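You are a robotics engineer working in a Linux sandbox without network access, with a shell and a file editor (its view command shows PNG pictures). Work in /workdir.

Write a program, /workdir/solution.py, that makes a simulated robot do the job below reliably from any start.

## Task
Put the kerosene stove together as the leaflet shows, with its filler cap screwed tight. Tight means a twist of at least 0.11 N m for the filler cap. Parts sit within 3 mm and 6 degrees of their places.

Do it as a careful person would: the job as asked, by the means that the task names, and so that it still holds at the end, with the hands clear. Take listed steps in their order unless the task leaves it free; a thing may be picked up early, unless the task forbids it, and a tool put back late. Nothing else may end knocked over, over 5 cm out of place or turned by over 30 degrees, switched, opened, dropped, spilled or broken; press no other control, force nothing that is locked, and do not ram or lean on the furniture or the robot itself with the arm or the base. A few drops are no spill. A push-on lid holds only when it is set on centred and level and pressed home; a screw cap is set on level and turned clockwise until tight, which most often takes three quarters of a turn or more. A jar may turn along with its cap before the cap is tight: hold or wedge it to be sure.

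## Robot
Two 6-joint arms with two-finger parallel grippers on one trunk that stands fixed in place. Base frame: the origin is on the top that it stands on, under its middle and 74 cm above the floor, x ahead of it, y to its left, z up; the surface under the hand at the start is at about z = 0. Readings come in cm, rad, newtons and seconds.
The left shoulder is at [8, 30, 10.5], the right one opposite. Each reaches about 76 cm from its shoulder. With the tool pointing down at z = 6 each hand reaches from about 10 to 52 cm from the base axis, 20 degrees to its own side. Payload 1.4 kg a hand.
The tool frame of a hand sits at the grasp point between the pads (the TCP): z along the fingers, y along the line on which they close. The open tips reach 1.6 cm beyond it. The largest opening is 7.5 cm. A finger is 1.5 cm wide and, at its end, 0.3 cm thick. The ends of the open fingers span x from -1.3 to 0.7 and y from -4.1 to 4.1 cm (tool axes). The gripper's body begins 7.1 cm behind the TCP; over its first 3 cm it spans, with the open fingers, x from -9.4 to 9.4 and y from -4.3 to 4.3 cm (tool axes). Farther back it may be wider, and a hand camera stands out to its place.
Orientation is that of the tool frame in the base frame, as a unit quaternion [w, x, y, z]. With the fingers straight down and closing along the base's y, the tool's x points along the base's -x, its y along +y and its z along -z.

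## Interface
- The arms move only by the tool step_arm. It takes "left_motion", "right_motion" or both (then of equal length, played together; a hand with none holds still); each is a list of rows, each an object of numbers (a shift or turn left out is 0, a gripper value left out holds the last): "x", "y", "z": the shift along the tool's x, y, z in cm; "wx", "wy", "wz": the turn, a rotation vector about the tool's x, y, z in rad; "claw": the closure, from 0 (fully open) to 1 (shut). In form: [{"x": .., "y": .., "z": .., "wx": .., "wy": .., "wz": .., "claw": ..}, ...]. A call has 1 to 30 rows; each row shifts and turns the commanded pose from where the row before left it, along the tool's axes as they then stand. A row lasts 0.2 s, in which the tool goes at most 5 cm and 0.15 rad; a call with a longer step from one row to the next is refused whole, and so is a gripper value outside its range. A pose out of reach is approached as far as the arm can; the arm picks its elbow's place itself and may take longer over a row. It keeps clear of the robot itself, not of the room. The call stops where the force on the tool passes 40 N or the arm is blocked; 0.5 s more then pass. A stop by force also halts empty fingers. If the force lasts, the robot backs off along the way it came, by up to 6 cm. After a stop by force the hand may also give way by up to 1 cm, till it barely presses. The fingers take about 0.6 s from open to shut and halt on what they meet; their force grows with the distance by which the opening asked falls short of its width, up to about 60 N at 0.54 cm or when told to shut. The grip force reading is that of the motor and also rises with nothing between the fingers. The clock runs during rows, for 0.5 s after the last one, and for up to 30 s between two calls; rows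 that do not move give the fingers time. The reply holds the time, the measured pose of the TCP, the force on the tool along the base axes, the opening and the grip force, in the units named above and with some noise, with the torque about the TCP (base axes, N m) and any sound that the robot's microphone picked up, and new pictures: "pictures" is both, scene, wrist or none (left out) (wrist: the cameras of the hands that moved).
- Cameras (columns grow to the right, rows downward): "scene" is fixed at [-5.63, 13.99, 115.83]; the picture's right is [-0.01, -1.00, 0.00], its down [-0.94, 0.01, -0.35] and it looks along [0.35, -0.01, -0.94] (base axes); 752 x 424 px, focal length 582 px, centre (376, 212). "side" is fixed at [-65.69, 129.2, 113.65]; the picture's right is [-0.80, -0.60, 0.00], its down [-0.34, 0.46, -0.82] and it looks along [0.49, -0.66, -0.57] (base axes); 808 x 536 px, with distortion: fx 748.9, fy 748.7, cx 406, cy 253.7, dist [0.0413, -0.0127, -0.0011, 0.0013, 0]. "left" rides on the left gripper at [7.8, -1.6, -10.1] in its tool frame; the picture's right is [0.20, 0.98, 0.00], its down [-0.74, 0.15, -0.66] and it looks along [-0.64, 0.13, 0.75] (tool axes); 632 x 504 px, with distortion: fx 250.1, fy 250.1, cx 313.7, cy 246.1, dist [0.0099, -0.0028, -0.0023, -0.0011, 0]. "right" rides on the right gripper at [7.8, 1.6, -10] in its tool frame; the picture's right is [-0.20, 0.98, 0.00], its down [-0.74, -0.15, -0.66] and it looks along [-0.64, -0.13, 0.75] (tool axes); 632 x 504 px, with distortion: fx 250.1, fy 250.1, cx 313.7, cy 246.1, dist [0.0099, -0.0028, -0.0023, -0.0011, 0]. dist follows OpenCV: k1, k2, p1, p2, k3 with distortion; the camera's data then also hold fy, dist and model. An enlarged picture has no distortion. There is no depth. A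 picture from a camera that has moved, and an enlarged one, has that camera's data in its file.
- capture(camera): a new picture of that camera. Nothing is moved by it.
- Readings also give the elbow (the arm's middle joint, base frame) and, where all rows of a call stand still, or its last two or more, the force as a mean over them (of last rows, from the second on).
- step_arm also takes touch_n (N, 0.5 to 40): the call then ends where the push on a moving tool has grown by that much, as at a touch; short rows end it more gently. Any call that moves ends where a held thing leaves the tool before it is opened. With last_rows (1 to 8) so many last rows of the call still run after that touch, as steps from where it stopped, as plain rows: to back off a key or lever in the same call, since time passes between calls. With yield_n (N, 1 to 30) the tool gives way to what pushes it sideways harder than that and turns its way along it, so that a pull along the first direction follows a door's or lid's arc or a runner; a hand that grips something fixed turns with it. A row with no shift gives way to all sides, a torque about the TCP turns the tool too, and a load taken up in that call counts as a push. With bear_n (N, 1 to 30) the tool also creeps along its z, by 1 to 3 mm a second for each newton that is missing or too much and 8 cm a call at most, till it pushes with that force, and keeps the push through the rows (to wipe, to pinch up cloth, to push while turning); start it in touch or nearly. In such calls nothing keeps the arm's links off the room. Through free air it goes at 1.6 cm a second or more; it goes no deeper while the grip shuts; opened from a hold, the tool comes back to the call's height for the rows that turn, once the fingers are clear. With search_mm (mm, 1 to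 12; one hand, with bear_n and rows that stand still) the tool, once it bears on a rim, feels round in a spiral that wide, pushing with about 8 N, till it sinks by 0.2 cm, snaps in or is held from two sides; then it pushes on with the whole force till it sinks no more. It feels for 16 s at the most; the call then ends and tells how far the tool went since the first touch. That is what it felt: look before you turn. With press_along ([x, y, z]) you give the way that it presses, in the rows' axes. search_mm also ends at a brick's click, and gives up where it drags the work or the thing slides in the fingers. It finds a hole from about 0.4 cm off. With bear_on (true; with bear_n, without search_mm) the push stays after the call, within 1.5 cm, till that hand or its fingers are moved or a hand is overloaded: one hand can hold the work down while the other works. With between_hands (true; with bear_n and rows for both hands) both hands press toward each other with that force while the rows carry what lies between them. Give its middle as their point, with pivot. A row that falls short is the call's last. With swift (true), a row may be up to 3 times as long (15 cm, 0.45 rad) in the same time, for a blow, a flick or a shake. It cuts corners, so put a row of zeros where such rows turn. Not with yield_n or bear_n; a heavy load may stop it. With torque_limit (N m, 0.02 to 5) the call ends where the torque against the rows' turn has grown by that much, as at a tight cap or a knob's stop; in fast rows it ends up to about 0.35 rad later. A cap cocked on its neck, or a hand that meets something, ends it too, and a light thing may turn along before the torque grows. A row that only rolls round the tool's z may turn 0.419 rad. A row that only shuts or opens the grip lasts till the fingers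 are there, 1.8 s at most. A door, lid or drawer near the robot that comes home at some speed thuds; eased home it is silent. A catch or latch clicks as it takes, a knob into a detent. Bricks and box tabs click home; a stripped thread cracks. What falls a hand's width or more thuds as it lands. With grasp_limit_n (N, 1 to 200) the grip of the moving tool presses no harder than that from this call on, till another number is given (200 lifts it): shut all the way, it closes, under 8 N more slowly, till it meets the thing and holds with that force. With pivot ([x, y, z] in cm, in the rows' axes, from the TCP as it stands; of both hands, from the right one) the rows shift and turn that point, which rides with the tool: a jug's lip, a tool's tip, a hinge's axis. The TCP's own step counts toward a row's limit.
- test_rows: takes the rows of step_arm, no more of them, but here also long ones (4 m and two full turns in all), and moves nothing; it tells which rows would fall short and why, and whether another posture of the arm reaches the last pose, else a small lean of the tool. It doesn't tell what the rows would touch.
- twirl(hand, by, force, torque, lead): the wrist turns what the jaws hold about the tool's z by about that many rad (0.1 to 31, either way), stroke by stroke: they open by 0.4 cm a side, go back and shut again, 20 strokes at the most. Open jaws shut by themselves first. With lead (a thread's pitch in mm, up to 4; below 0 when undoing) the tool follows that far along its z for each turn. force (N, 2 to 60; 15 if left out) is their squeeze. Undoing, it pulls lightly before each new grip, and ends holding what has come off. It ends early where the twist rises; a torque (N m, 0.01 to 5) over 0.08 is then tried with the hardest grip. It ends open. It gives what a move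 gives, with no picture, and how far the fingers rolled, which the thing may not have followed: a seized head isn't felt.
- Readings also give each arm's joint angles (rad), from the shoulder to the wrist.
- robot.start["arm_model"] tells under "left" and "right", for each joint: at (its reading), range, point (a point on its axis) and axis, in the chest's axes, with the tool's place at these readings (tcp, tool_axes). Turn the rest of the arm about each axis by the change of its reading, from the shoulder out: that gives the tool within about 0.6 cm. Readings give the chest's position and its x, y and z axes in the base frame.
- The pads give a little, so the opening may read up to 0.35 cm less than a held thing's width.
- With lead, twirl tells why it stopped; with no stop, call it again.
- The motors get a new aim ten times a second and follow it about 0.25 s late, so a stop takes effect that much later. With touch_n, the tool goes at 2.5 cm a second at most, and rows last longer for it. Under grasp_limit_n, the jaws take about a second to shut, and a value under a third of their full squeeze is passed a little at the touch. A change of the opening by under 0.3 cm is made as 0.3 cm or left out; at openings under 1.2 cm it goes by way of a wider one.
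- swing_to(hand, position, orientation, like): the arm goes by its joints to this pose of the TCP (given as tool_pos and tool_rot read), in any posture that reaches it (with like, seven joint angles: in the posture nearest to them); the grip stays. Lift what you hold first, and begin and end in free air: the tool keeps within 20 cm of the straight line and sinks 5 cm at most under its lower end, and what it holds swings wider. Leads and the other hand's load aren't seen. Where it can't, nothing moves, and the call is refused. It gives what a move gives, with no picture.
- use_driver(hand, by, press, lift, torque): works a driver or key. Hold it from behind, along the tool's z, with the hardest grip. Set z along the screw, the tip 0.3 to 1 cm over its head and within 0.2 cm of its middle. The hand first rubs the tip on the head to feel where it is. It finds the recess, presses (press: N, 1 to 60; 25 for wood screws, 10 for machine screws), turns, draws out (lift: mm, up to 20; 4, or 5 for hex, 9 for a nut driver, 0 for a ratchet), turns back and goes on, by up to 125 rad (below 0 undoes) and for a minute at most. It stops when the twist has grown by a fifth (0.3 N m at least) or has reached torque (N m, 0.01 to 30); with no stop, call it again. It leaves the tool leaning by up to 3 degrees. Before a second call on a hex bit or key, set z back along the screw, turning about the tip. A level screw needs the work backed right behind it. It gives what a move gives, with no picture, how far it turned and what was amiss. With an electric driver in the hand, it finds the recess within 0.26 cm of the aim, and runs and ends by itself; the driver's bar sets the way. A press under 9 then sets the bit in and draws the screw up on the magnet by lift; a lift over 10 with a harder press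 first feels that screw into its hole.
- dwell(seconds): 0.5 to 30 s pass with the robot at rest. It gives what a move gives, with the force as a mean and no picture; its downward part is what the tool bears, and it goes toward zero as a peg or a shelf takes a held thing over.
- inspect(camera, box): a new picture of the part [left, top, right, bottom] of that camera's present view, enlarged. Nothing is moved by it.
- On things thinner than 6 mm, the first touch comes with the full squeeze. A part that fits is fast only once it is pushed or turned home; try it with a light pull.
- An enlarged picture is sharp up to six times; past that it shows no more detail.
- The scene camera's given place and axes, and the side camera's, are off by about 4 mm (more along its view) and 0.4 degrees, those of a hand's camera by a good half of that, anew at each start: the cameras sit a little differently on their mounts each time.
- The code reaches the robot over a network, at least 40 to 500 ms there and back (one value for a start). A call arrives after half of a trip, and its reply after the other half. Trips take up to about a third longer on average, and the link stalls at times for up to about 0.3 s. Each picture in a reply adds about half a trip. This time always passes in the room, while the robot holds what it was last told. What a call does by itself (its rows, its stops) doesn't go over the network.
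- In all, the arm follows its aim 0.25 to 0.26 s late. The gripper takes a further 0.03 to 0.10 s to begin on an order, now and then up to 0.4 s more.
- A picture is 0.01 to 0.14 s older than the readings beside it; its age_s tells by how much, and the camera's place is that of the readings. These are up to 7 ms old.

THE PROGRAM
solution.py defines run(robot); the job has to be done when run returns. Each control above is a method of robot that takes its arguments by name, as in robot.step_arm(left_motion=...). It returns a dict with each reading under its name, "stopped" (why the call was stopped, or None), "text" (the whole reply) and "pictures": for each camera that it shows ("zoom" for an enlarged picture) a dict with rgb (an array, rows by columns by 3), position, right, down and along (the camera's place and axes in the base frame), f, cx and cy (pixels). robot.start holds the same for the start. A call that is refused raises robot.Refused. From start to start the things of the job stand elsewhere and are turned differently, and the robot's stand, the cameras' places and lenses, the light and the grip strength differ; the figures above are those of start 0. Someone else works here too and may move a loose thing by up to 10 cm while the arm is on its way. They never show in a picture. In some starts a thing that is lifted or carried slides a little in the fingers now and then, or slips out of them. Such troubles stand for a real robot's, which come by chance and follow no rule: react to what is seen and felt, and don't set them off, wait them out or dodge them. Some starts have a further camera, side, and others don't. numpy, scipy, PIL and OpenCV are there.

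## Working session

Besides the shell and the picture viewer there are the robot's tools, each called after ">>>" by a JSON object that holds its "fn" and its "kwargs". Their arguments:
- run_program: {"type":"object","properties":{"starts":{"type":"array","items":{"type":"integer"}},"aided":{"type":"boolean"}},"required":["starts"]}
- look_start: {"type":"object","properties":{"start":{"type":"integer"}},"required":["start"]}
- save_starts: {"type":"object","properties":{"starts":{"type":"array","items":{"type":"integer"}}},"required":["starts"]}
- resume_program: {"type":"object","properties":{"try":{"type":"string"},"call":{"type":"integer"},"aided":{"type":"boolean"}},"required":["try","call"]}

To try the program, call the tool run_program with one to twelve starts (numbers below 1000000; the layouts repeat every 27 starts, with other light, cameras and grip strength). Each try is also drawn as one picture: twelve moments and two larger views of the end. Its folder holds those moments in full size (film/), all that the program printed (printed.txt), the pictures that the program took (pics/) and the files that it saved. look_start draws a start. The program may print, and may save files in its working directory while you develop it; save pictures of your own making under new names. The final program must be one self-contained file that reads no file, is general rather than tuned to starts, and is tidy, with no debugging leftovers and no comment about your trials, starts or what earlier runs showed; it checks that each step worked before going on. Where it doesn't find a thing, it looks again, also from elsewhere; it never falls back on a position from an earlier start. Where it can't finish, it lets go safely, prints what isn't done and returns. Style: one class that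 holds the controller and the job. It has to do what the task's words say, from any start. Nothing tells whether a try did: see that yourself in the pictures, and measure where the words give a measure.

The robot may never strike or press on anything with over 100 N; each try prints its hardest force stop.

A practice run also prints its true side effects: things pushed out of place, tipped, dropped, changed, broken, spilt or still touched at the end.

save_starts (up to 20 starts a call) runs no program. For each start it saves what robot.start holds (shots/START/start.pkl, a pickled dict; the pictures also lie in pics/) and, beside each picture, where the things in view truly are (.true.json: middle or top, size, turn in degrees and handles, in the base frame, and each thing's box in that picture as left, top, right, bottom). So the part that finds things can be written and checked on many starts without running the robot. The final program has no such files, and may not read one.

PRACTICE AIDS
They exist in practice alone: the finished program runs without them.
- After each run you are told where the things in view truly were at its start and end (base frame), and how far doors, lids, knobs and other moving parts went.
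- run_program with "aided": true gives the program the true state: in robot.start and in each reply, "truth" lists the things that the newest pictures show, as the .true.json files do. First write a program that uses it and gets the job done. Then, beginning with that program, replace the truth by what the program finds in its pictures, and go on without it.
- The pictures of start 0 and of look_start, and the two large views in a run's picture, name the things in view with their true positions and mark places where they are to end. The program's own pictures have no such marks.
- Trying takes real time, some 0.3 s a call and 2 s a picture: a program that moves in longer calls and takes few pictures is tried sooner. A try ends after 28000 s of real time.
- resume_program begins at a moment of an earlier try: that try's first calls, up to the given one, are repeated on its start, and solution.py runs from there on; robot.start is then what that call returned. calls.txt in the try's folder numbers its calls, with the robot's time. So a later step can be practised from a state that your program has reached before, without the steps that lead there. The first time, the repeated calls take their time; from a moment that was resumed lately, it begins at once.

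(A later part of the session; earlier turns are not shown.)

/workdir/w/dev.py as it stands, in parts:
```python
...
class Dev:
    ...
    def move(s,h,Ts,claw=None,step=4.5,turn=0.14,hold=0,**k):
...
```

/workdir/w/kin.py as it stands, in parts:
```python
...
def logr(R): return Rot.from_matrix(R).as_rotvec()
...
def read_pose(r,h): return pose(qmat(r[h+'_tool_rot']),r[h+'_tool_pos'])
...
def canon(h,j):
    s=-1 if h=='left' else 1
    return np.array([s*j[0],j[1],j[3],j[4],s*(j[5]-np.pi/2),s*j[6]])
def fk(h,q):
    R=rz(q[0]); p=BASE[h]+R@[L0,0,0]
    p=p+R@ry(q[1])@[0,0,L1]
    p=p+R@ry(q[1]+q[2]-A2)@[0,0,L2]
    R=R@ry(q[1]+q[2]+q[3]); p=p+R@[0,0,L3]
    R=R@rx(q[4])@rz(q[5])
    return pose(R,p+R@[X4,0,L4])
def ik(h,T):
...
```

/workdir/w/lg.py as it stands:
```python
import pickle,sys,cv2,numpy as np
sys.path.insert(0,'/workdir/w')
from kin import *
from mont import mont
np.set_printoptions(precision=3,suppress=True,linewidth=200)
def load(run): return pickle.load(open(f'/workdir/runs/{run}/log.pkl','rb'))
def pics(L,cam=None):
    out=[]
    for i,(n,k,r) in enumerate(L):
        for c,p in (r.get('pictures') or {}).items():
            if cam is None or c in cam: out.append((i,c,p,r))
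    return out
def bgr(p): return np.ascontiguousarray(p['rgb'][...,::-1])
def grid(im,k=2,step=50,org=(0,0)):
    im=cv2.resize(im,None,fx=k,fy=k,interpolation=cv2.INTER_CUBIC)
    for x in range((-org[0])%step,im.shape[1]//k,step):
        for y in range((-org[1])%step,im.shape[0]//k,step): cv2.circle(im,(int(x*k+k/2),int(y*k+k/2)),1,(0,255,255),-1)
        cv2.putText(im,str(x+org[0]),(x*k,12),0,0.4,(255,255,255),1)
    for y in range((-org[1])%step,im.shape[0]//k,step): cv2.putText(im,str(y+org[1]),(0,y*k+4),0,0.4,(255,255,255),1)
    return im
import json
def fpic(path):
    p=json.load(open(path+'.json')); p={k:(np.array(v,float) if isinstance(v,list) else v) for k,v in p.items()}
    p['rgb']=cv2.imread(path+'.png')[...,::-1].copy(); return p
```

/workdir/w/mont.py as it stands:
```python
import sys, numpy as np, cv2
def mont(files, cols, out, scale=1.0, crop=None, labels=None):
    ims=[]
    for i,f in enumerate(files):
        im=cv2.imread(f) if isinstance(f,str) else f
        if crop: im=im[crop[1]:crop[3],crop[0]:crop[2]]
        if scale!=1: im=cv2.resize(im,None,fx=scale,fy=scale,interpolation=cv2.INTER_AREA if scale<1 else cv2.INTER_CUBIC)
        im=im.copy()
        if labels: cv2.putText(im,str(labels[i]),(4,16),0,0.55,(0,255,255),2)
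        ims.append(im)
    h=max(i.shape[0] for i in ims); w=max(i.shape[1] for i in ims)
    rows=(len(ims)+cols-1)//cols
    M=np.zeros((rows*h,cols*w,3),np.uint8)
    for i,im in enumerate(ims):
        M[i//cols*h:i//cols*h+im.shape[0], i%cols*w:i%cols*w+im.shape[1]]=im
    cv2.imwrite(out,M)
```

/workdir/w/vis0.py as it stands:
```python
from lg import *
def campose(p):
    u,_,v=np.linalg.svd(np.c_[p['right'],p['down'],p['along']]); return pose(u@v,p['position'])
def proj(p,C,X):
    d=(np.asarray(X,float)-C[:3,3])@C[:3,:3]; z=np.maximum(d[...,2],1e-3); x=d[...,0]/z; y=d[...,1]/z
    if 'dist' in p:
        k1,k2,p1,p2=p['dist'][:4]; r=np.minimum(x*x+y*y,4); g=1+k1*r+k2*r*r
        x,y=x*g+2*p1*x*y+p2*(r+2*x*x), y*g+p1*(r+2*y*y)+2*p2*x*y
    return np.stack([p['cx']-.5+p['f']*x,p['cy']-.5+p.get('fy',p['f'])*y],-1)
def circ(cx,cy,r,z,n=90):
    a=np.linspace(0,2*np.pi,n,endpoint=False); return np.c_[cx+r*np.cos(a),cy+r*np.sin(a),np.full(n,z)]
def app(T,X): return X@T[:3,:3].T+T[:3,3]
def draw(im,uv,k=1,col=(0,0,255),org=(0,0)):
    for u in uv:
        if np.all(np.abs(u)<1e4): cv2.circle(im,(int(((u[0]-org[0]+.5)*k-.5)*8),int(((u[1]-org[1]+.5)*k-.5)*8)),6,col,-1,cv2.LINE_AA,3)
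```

```bash
cd /workdir; cat > w/t14.py <<'E'
from lg import *
def jac(h,q):
    T=fk(h,q); return np.stack([np.r_[(fk(h,q+e*1e-5)[:3,3]-T[:3,3])/1e-5,logr(fk(h,q+e*1e-5)[:3,:3]@T[:3,:3].T)/1e-5] for e in np.eye(6)],1)
h='right'
for run in ('009_start12','009_start21'):
    L=load(run); R=[]
    for n,k,r in L:
        if 'tag' in k:
            q=canon(h,r[h+'_joint angles']); qc=ik(h,k['cmd'][h]); J=jac(h,q); W=np.r_[np.array(r[h+'_force'])/100,r[h+'_wrist_torque']]
            R.append((k['tag'],q,qc,J.T@W,np.array(r[h+'_tool_pos'])-k['cmd'][h][:3,3]))
    A=[r for r in R if r[0]=='rand']
    E=np.array([r[1]-r[2] for r in A]); Tq=np.array([r[3] for r in A]); print('K',[np.round(np.polyfit(E[:,j],Tq[:,j],1),2) for j in range(6)])
    q=np.array([r[1] for r in A]); qc=np.array([r[2] for r in A])
    for j in range(6):
        best=None
        for lo in np.arange(0,.02,.0005):
            for hi in np.arange(0,.02,.0005):
                pr=np.clip(q[:-1,j],qc[1:,j]-lo,qc[1:,j]+hi); e=np.sqrt(np.mean((pr-q[1:,j])**2))
                if best is None or e<best[0]: best=(e,lo,hi)
        print(j,np.round(np.array(best)*1e3,1))
    if run[-2:]=='12':
        for j in (0,1,2,3): print(j,[(int(round((qc[i+1,j]-q[i,j])*1e3)),int(round((q[i+1,j]-q[i,j])*1e3))) for i in np.argsort(qc[1:,j]-q[:-1,j])])
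    for t,q,qc,_,dp in R:
        if t in ('hold','desc','slow','dither'): print(t,np.round((q-qc)*1e3).astype(int),np.round(dp,2))
E
python3 w/t14.py
```

```text
K [array([29.03,  0.06]), array([0.96, 0.13]), array([77.78, -0.19]), array([-6.62,  0.12]), array([ 7.49, -0.02]), array([4.32, 0.  ])]
0 [1.9 5.  5. ]
1 [ 2.  10.5  9. ]
2 [ 2.3  5.  12. ]
3 [2.4 7.  6.5]
4 [2.2 5.  5. ]
5 [2.5 5.5 5.5]
0 [(-38, -34), (-33, -28), (-30, -21), (-19, -14), (-15, -11), (-14, -9), (-12, -5), (-11, -5), (-11, -5), (-8, -4), (-7, -3), (-7, -3), (-6, 0), (-5, -3), (-5, -2), (-2, 0), (-2, -2), (-2, -2), (-1, 0), (-1, -3), (-1, -2), (0, 0), (1, 0), (1, 0), (2, 0), (3, 1), (3, 0), (3, 2), (4, 0), (5, 4), (5, 5), (7, 2), (7, 5), (8, 3), (9, 6), (9, 7), (10, 5), (12, 7), (13, 10), (13, 7), (14, 7), (20, 12), (31, 23), (60, 52)]
1 [(-49, -42), (-31, -21), (-28, -18), (-24, -18), (-20, -17), (-18, -7), (-14, -7), (-12, -2), (-12, 0), (-12, -2), (-11, 0), (-10, -2), (-6, -2), (-5, -2), (-5, 0), (-4, 0), (-4, 0), (-3, 0), (-2, 0), (-2, 0), (-2, 0), (-1, 0), (-1, 2), (5, -2), (5, 2), (5, 0), (6, -2), (8, 0), (9, 0), (9, 1), (9, 2), (9, 2), (10, 2), (14, 4), (14, 5), (15, 0), (18, 7), (19, 11), (21, 12), (22, 11), (23, 9), (28, 18), (28, 21), (38, 24)]
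2 [(-50, -40), (-31, -17), (-31, -20), (-31, -17), (-20, -5), (-18, -6), (-18, -5), (-17, 0), (-17, -7), (-17, 0), (-17, -4), (-16, -4), (-15, -4), (-15, -1), (-15, -7), (-14, -7), (-12, -4), (-11, 0), (-10, 2), (-10, -2), (-10, 0), (-9, -2), (-9, 1), (-7, 0), (-7, 0), (-7, 2), (-5, 0), (-4, 2), (-3, 0), (-3, 2), (-2, 0), (-2, 0), (1, 0), (4, 0), (5, 2), (7, 2), (8, 5), (8, 7), (10, 7), (12, 7), (16, 13), (20, 9), (40, 35), (41, 33)]
3 [(-32, -24), (-27, -19), (-19, -18), (-19, -14), (-15, -12), (-15, -6), (-15, -5), (-14, -3), (-12, -7), (-11, -2), (-10, -5), (-10, -5), (-10, -6), (-9, -3), (-8, -2), (-6, -2), (-6, -5), (-4, 0), (-3, -2), (-3, 0), (0, 0), (0, -2), (1, 2), (1, -1), (1, -1), (3, -2), (4, 0), (4, 0), (4, 0), (6, 2), (6, 3), (8, 3), (8, 0), (8, 0), (8, 1), (13, 7), (13, 3), (15, 13), (17, 9), (18, 14), (19, 12), (28, 19), (33, 26), (59, 46)]
hold [ 4  3 -3  4 -2  6] [0.07 0.15 0.01]
hold [ 4  3 -3  4 -2  6] [0.07 0.15 0.01]
hold [ 4  3 -3  4 -2  6] [0.07 0.15 0.01]
desc [ 4  4 -6  7  1  3] [0.05 0.09 0.01]
desc [ 4  8 -8  9  1  1] [ 0.03  0.08 -0.02]
desc [ 4  6 -6  9  2  3] [ 0.03  0.11 -0.03]
desc [ 4  9 -8 11  4  3] [-0.01  0.05 -0.12]
desc [ 4  9 -4  7  4  3] [ 0.01  0.06 -0.2 ]
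slow [ 6  9 -6 12  9 10] [-0.02  0.1  -0.12]
slow [ 6  8 -4  9  9  8] [ 0.    0.07 -0.11]
slow [ 8  8 -4  9  9  7] [-0.02  0.13 -0.11]
slow [ 8  8 -6  9  8  8] [ 0.08  0.1  -0.04]
slow [ 4  6 -3  5  2  7] [ 0.07  0.11 -0.09]
dither [ 1 -3  6 -2 -3  0] [-0.02  0.11 -0.05]
dither [ 2 -1  4 -3 -1  5] [ 0.06  0.09 -0.04]
dither [ 2 -3  4  0  1  0] [-0.04  0.11 -0.05]
dither [ 1 -1  2 -3 -1  0] [ 0.07 -0.01 -0.01]
dither [ 1  1  1  0 -3 -2] [ 0.07  0.02 -0.03]
K [array([22.23,  0.  ]), array([-0.98,  0.04]), array([71.13, -0.29]), array([-33.63,  -0.06]), array([0.83, 0.02]), array([4.07, 0.01])]
0 [2.8 7.  2.5]
1 [ 2.5 12.5  8. ]
2 [ 2.6  6.5 11.5]
3 [2.9 6.  5. ]
4 [2.1 7.  3.5]
5 [ 2.5 10.5  4. ]
hold [ 4  5 -6  6 -2  8] [0.12 0.13 0.05]
hold [ 4  5 -6  6 -2  8] [0.12 0.13 0.05]
hold [ 4  5 -6  6 -2  8] [0.12 0.13 0.05]
desc [ 4 -1 -1  5  4  1] [-0.07  0.11  0.02]
desc [1 2 6 0 2 1] [-0.06  0.04 -0.2 ]
desc [ 4  4 -8  9  8  5] [-0.04  0.01  0.08]
desc [ 2  6 -1  7  4  5] [-0.03  0.08 -0.11]
desc [ 4  6 -8 11  4  1] [-0.04  0.07  0.04]
slow [  6   9 -10   9   8   7] [ 0.07  0.06 -0.02]
slow [ 6  8 -6 11  9  5] [-0.02  0.04 -0.03]
slow [ 4  8 -4  7  6  7] [ 0.    0.06 -0.12]
slow [ 6  4 -3  5  8  7] [ 0.04  0.08 -0.03]
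slow [  8   8 -11  12   8  10] [0.06 0.1  0.06]
dither [ 2 -3  2  2 -3  0] [-0.06  0.14 -0.01]
dither [-1 -8  8  0 -5 -4] [-0.16  0.16  0.03]
dither [ 2 -5  4  0 -1  1] [-0.02  0.14  0.06]
dither [-1 -5  6 -2 -3 -2] [-0.08  0.04 -0.01]
dither [-3 -3 -1  4 -3 -2] [-0.08  0.03  0.08]
```

```bash
cd /workdir; cat > w/t15.py <<'E'
from lg import *
h='right'
for run in ('009_start12','009_start21'):
    L=load(run); Q=np.array([canon(h,r[h+'_joint angles']) for n,k,r in L if k.get('tag') in ('rand','desc','slow','dither')])
    for j in range(6):
        u,c=np.unique(np.round(Q[:,j]*1e3).astype(int),return_counts=True); print(j,' '.join(f'{a}' + (f'x{b}' if b>1 else '') for a,b in zip(u,c)))
    print(np.std([np.array(r[h+'_tool_pos'])-fk(h,canon(h,r[h+'_joint angles']))[:3,3] for n,k,r in L],0))
E
python3 w/t15.py
```

```text
0 -771 -770x2 -766 -752 -747x4 -740x3 -738x4 -737x5 -735x9 -733x7 -731x5 -730x4 -728x3 -723 -721x3 -719x2 -717 -714 -710 -709 -707
1 9x3 10x5 12x6 14x3 16x2 19x2 21x5 23x4 26x2 28x4 30x3 31 33 35x2 37x4 38x3 45 49 51 56x2 61 68 70 72x2
2 1464x4 1466x5 1470 1473 1477 1484x2 1485x2 1487x4 1489x5 1491x5 1492x2 1496x3 1497x3 1499x2 1501 1504 1506x2 1510x7 1513 1515 1517 1524 1534 1539 1541x2 1546
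3 1246 1248x2 1250 1253 1255 1257 1260 1262 1264x7 1265x7 1267x5 1271 1272x3 1274x3 1276x6 1278 1279x3 1281 1285 1286 1288x3 1290x2 1292x2 1293 1295x2 1311x2
4 -60 -58 -51x3 -47x2 -42 -39 -33 -26 -25x2 -23x2 -21x4 -19x4 -18x2 -16x4 -14x4 -12x6 -11x3 -9x4 -7 -5x3 -4x4 -2 3x2 36 45 47
5 243 244 250 251 253x3 255x2 257x6 258x2 260 262x2 264x4 265 267x6 269x5 271x4 272x3 274x2 276x5 278x3 279x2 281 284 286 311 314
[0.024 0.024 0.024]
0 -773 -771 -770x2 -754 -752 -750 -749x2 -747 -745 -744 -742x2 -740x2 -738x4 -737x4 -735x10 -733x7 -731x6 -728 -726x3 -724x2 -721 -719x2 -714x2 -712 -709
1 7x3 9 10x7 12x2 14 16x3 17x5 19 21x4 23x2 24x6 26x2 28 30x2 31x2 33x2 35x2 37x3 38 47 51 52 54x2 58 59 65 70x2
2 1463x4 1466 1468x2 1470x2 1471x2 1473 1478x2 1484 1485x3 1487x3 1489x4 1491 1492x5 1494x4 1497x2 1499 1501x2 1503 1504x6 1506x6 1510 1524 1531 1532 1543 1545 1546
3 1239 1244 1253x2 1257x3 1260x2 1262x3 1264x4 1265x4 1267x6 1269 1271 1272x5 1274x6 1276x4 1278x2 1279 1286x3 1288x3 1292x5 1295 1314 1318
4 -60 -58 -53 -51 -49x2 -47 -46 -42 -33 -26x3 -25x4 -23x3 -21x2 -19x2 -18x4 -16x5 -14x3 -12x2 -11x3 -9x5 -7x4 -5x4 -4 -2 2 38 47 49
5 239 243 244 250x2 251x2 253x4 255x4 257 258x2 260 262x4 264x3 265x5 267x2 269x4 271x7 272x5 274x4 276x2 279x2 284 311 316
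[0.02  0.023 0.026]
```

```bash
cd /workdir
cat > w/t16.py <<'E'
from ef import *
ims=[]
for s in (0,10):
    L=load(f'008_start{s}'); P=[p for i,c,p,r in pics(L,('zoom',))]
    ims+=[grid(bgr(P[0]),1,50),grid(bgr(P[1]),1,50)]
    print({k:v for k,v in P[0].items() if k!='rgb'})
print({k:v for k,v in pics(L,('left',))[1][2].items() if k!='rgb'})
mont(ims,2,'w/m0.png',1.2)
E
python3 w/t16.py
```

```text
{'position': array([25.06, 28.01, 32.99]), 'right': array([-0.17 ,  0.979, -0.114]), 'down': array([0.321, 0.164, 0.933]), 'along': array([ 0.932,  0.122, -0.342]), 'f': 501.1, 'cx': 310.6, 'cy': 211.5, 'age_s': 0.05}
{'position': array([24.81, 28.15, 33.12]), 'right': array([-0.173,  0.978, -0.116]), 'down': array([0.312, 0.167, 0.935]), 'along': array([ 0.934,  0.126, -0.334]), 'f': 501.1, 'cx': 310.6, 'cy': 211.5, 'age_s': 0.034}
{'position': array([24.81, 28.15, 33.12]), 'right': array([-0.173,  0.978, -0.116]), 'down': array([0.312, 0.167, 0.935]), 'along': array([ 0.934,  0.126, -0.334]), 'f': 250.1, 'cx': 313.7, 'cy': 246.1, 'fy': 250.1, 'dist': array([ 0.01 , -0.003, -0.002, -0.001,  0.   ]), 'model': 'radial', 'age_s': 0.028}
```

View /workdir/w/m0.png

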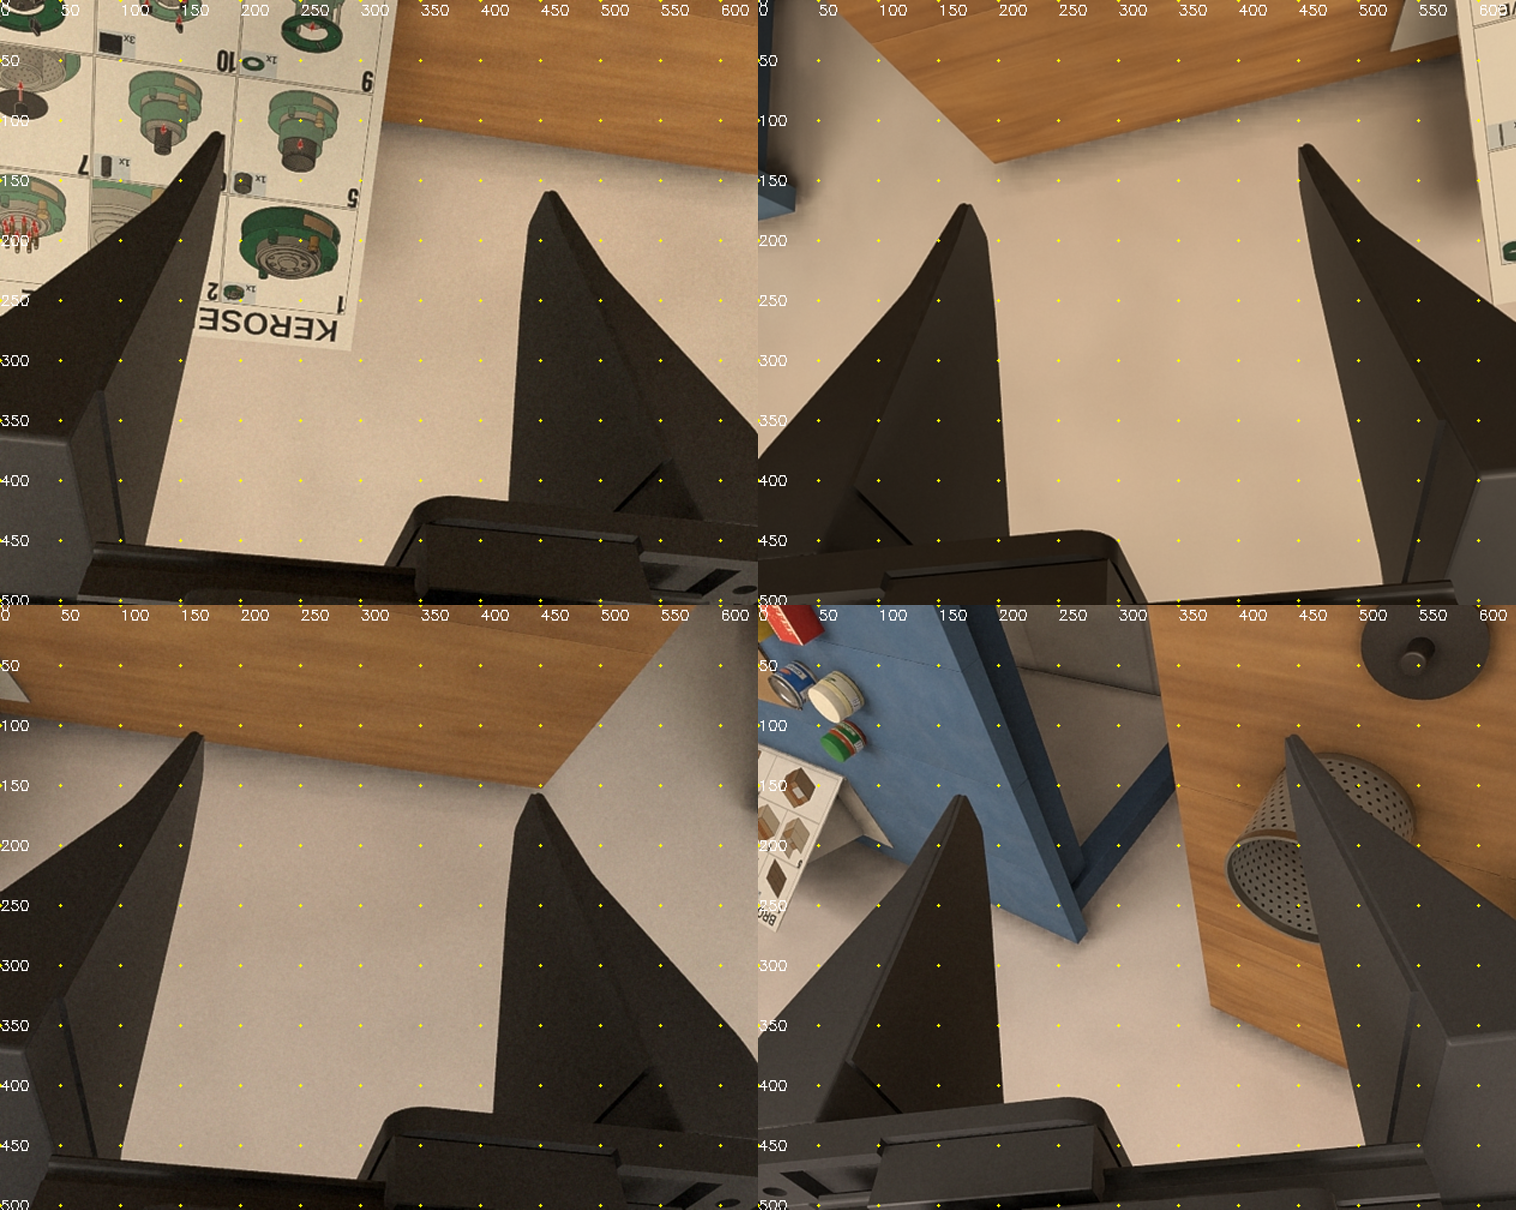

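```bash
cd /workdir; cat > w/t17.py <<'E'
from ef import *
print({k:round(float(v),2) for k,v in pickle.load(open('w/tp2.pkl','rb')).items()})
def hit(p,C,u,ax,val):
    d=C[:3,:3]@[(u[0]/1.2+.5-p['cx'])/p['f'],(u[1]/1.2+.5-p['cy'])/p['f'],1]; return C[:3,3]+d*(val-C[ax,3])/d[ax]
for s,k,h,off,inner,outer in ((0,0,'left',(0,0),[(1,(538,197)),(1,(528,228)),(1,(520,320)),(1,(510,495)),(-1,(225,135)),(-1,(222,180)),(-1,(207,270)),(-1,(146,543))],[(557,192),(608,270),(757,432),(213,133),(157,203),(0,315)]),
   (10,0,'left',(0,605),[(1,(528,798)),(1,(515,830)),(1,(505,925)),(1,(493,1107)),(-1,(204,735)),(-1,(202,780)),(-1,(186,870)),(-1,(122,1160))],[(544,795),(595,875),(745,1035),(191,733),(132,800),(0,890)])):
    L=load(f'008_start{s}'); p=pics(L,('zoom',))[k][2]; C=inv(read_pose(L[1][2],h))@campose(p)
    for sg,u in inner: print('in',hit(p,C,np.array(u)-off,1,sg*3.75))
    for u in outer: print('out',hit(p,C,np.array(u)-off,0,.75))
E
python3 w/t17.py
```

```text
{'R': 12.0, 'Z': 6.07, 'Rb': 8.04, 'Zb': 8.7, 'a0': 7.03, 'a1': 7.08, 'a2': 7.33, 'az': 9.41, 'b0': 5.2, 'b1': 5.24, 'b2': 5.49, 'bz': 9.38, 'c1': 2.18, 'c2': 2.42, 'cz': 9.64, 'hr': 4.26, 'h1': 0.76, 'h0': 0.64, 'hz': 8.62, 'sr': 9.92, 's2': 1.13, 's1': 0.85, 's0': 0.7, 'sz': 9.14, 's0z': 9.05, 'fr': 10.13, 'f0': 0.78, 'f1': 1.38, 'f1z': 9.33, 'f2': 1.11, 'fz': 10.4, 'f3': 1.0}
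in [0.738 3.75  1.236]
in [-0.01   3.75   1.007]
in [-1.405  3.75  -0.672]
in [-3.604  3.75  -3.762]
in [-0.471 -3.75   3.481]
in [-1.81  -3.75   3.386]
in [-3.547 -3.75   1.666]
in [-6.042 -3.75  -4.388]
out [0.75  4.299 1.578]
out [ 0.75   4.754 -1.053]
out [ 0.75   6.219 -4.633]
out [ 0.75  -3.704  1.491]
out [ 0.75  -4.181 -1.218]
out [ 0.75  -5.539 -4.267]
in [0.24  3.75  1.994]
in [-0.701  3.75   1.897]
in [-2.3    3.75   0.087]
in [-4.754  3.75  -3.373]
in [ 1.334 -3.75   0.463]
in [ 0.312 -3.75   0.379]
in [-0.968 -3.75  -1.011]
in [-3.548 -3.75  -5.671]
out [0.75  3.828 1.433]
out [ 0.75   4.316 -1.197]
out [ 0.75   5.879 -4.638]
out [ 0.75  -4.205  1.395]
out [ 0.75  -4.671 -1.192]
out [ 0.75  -5.785 -3.758]
```

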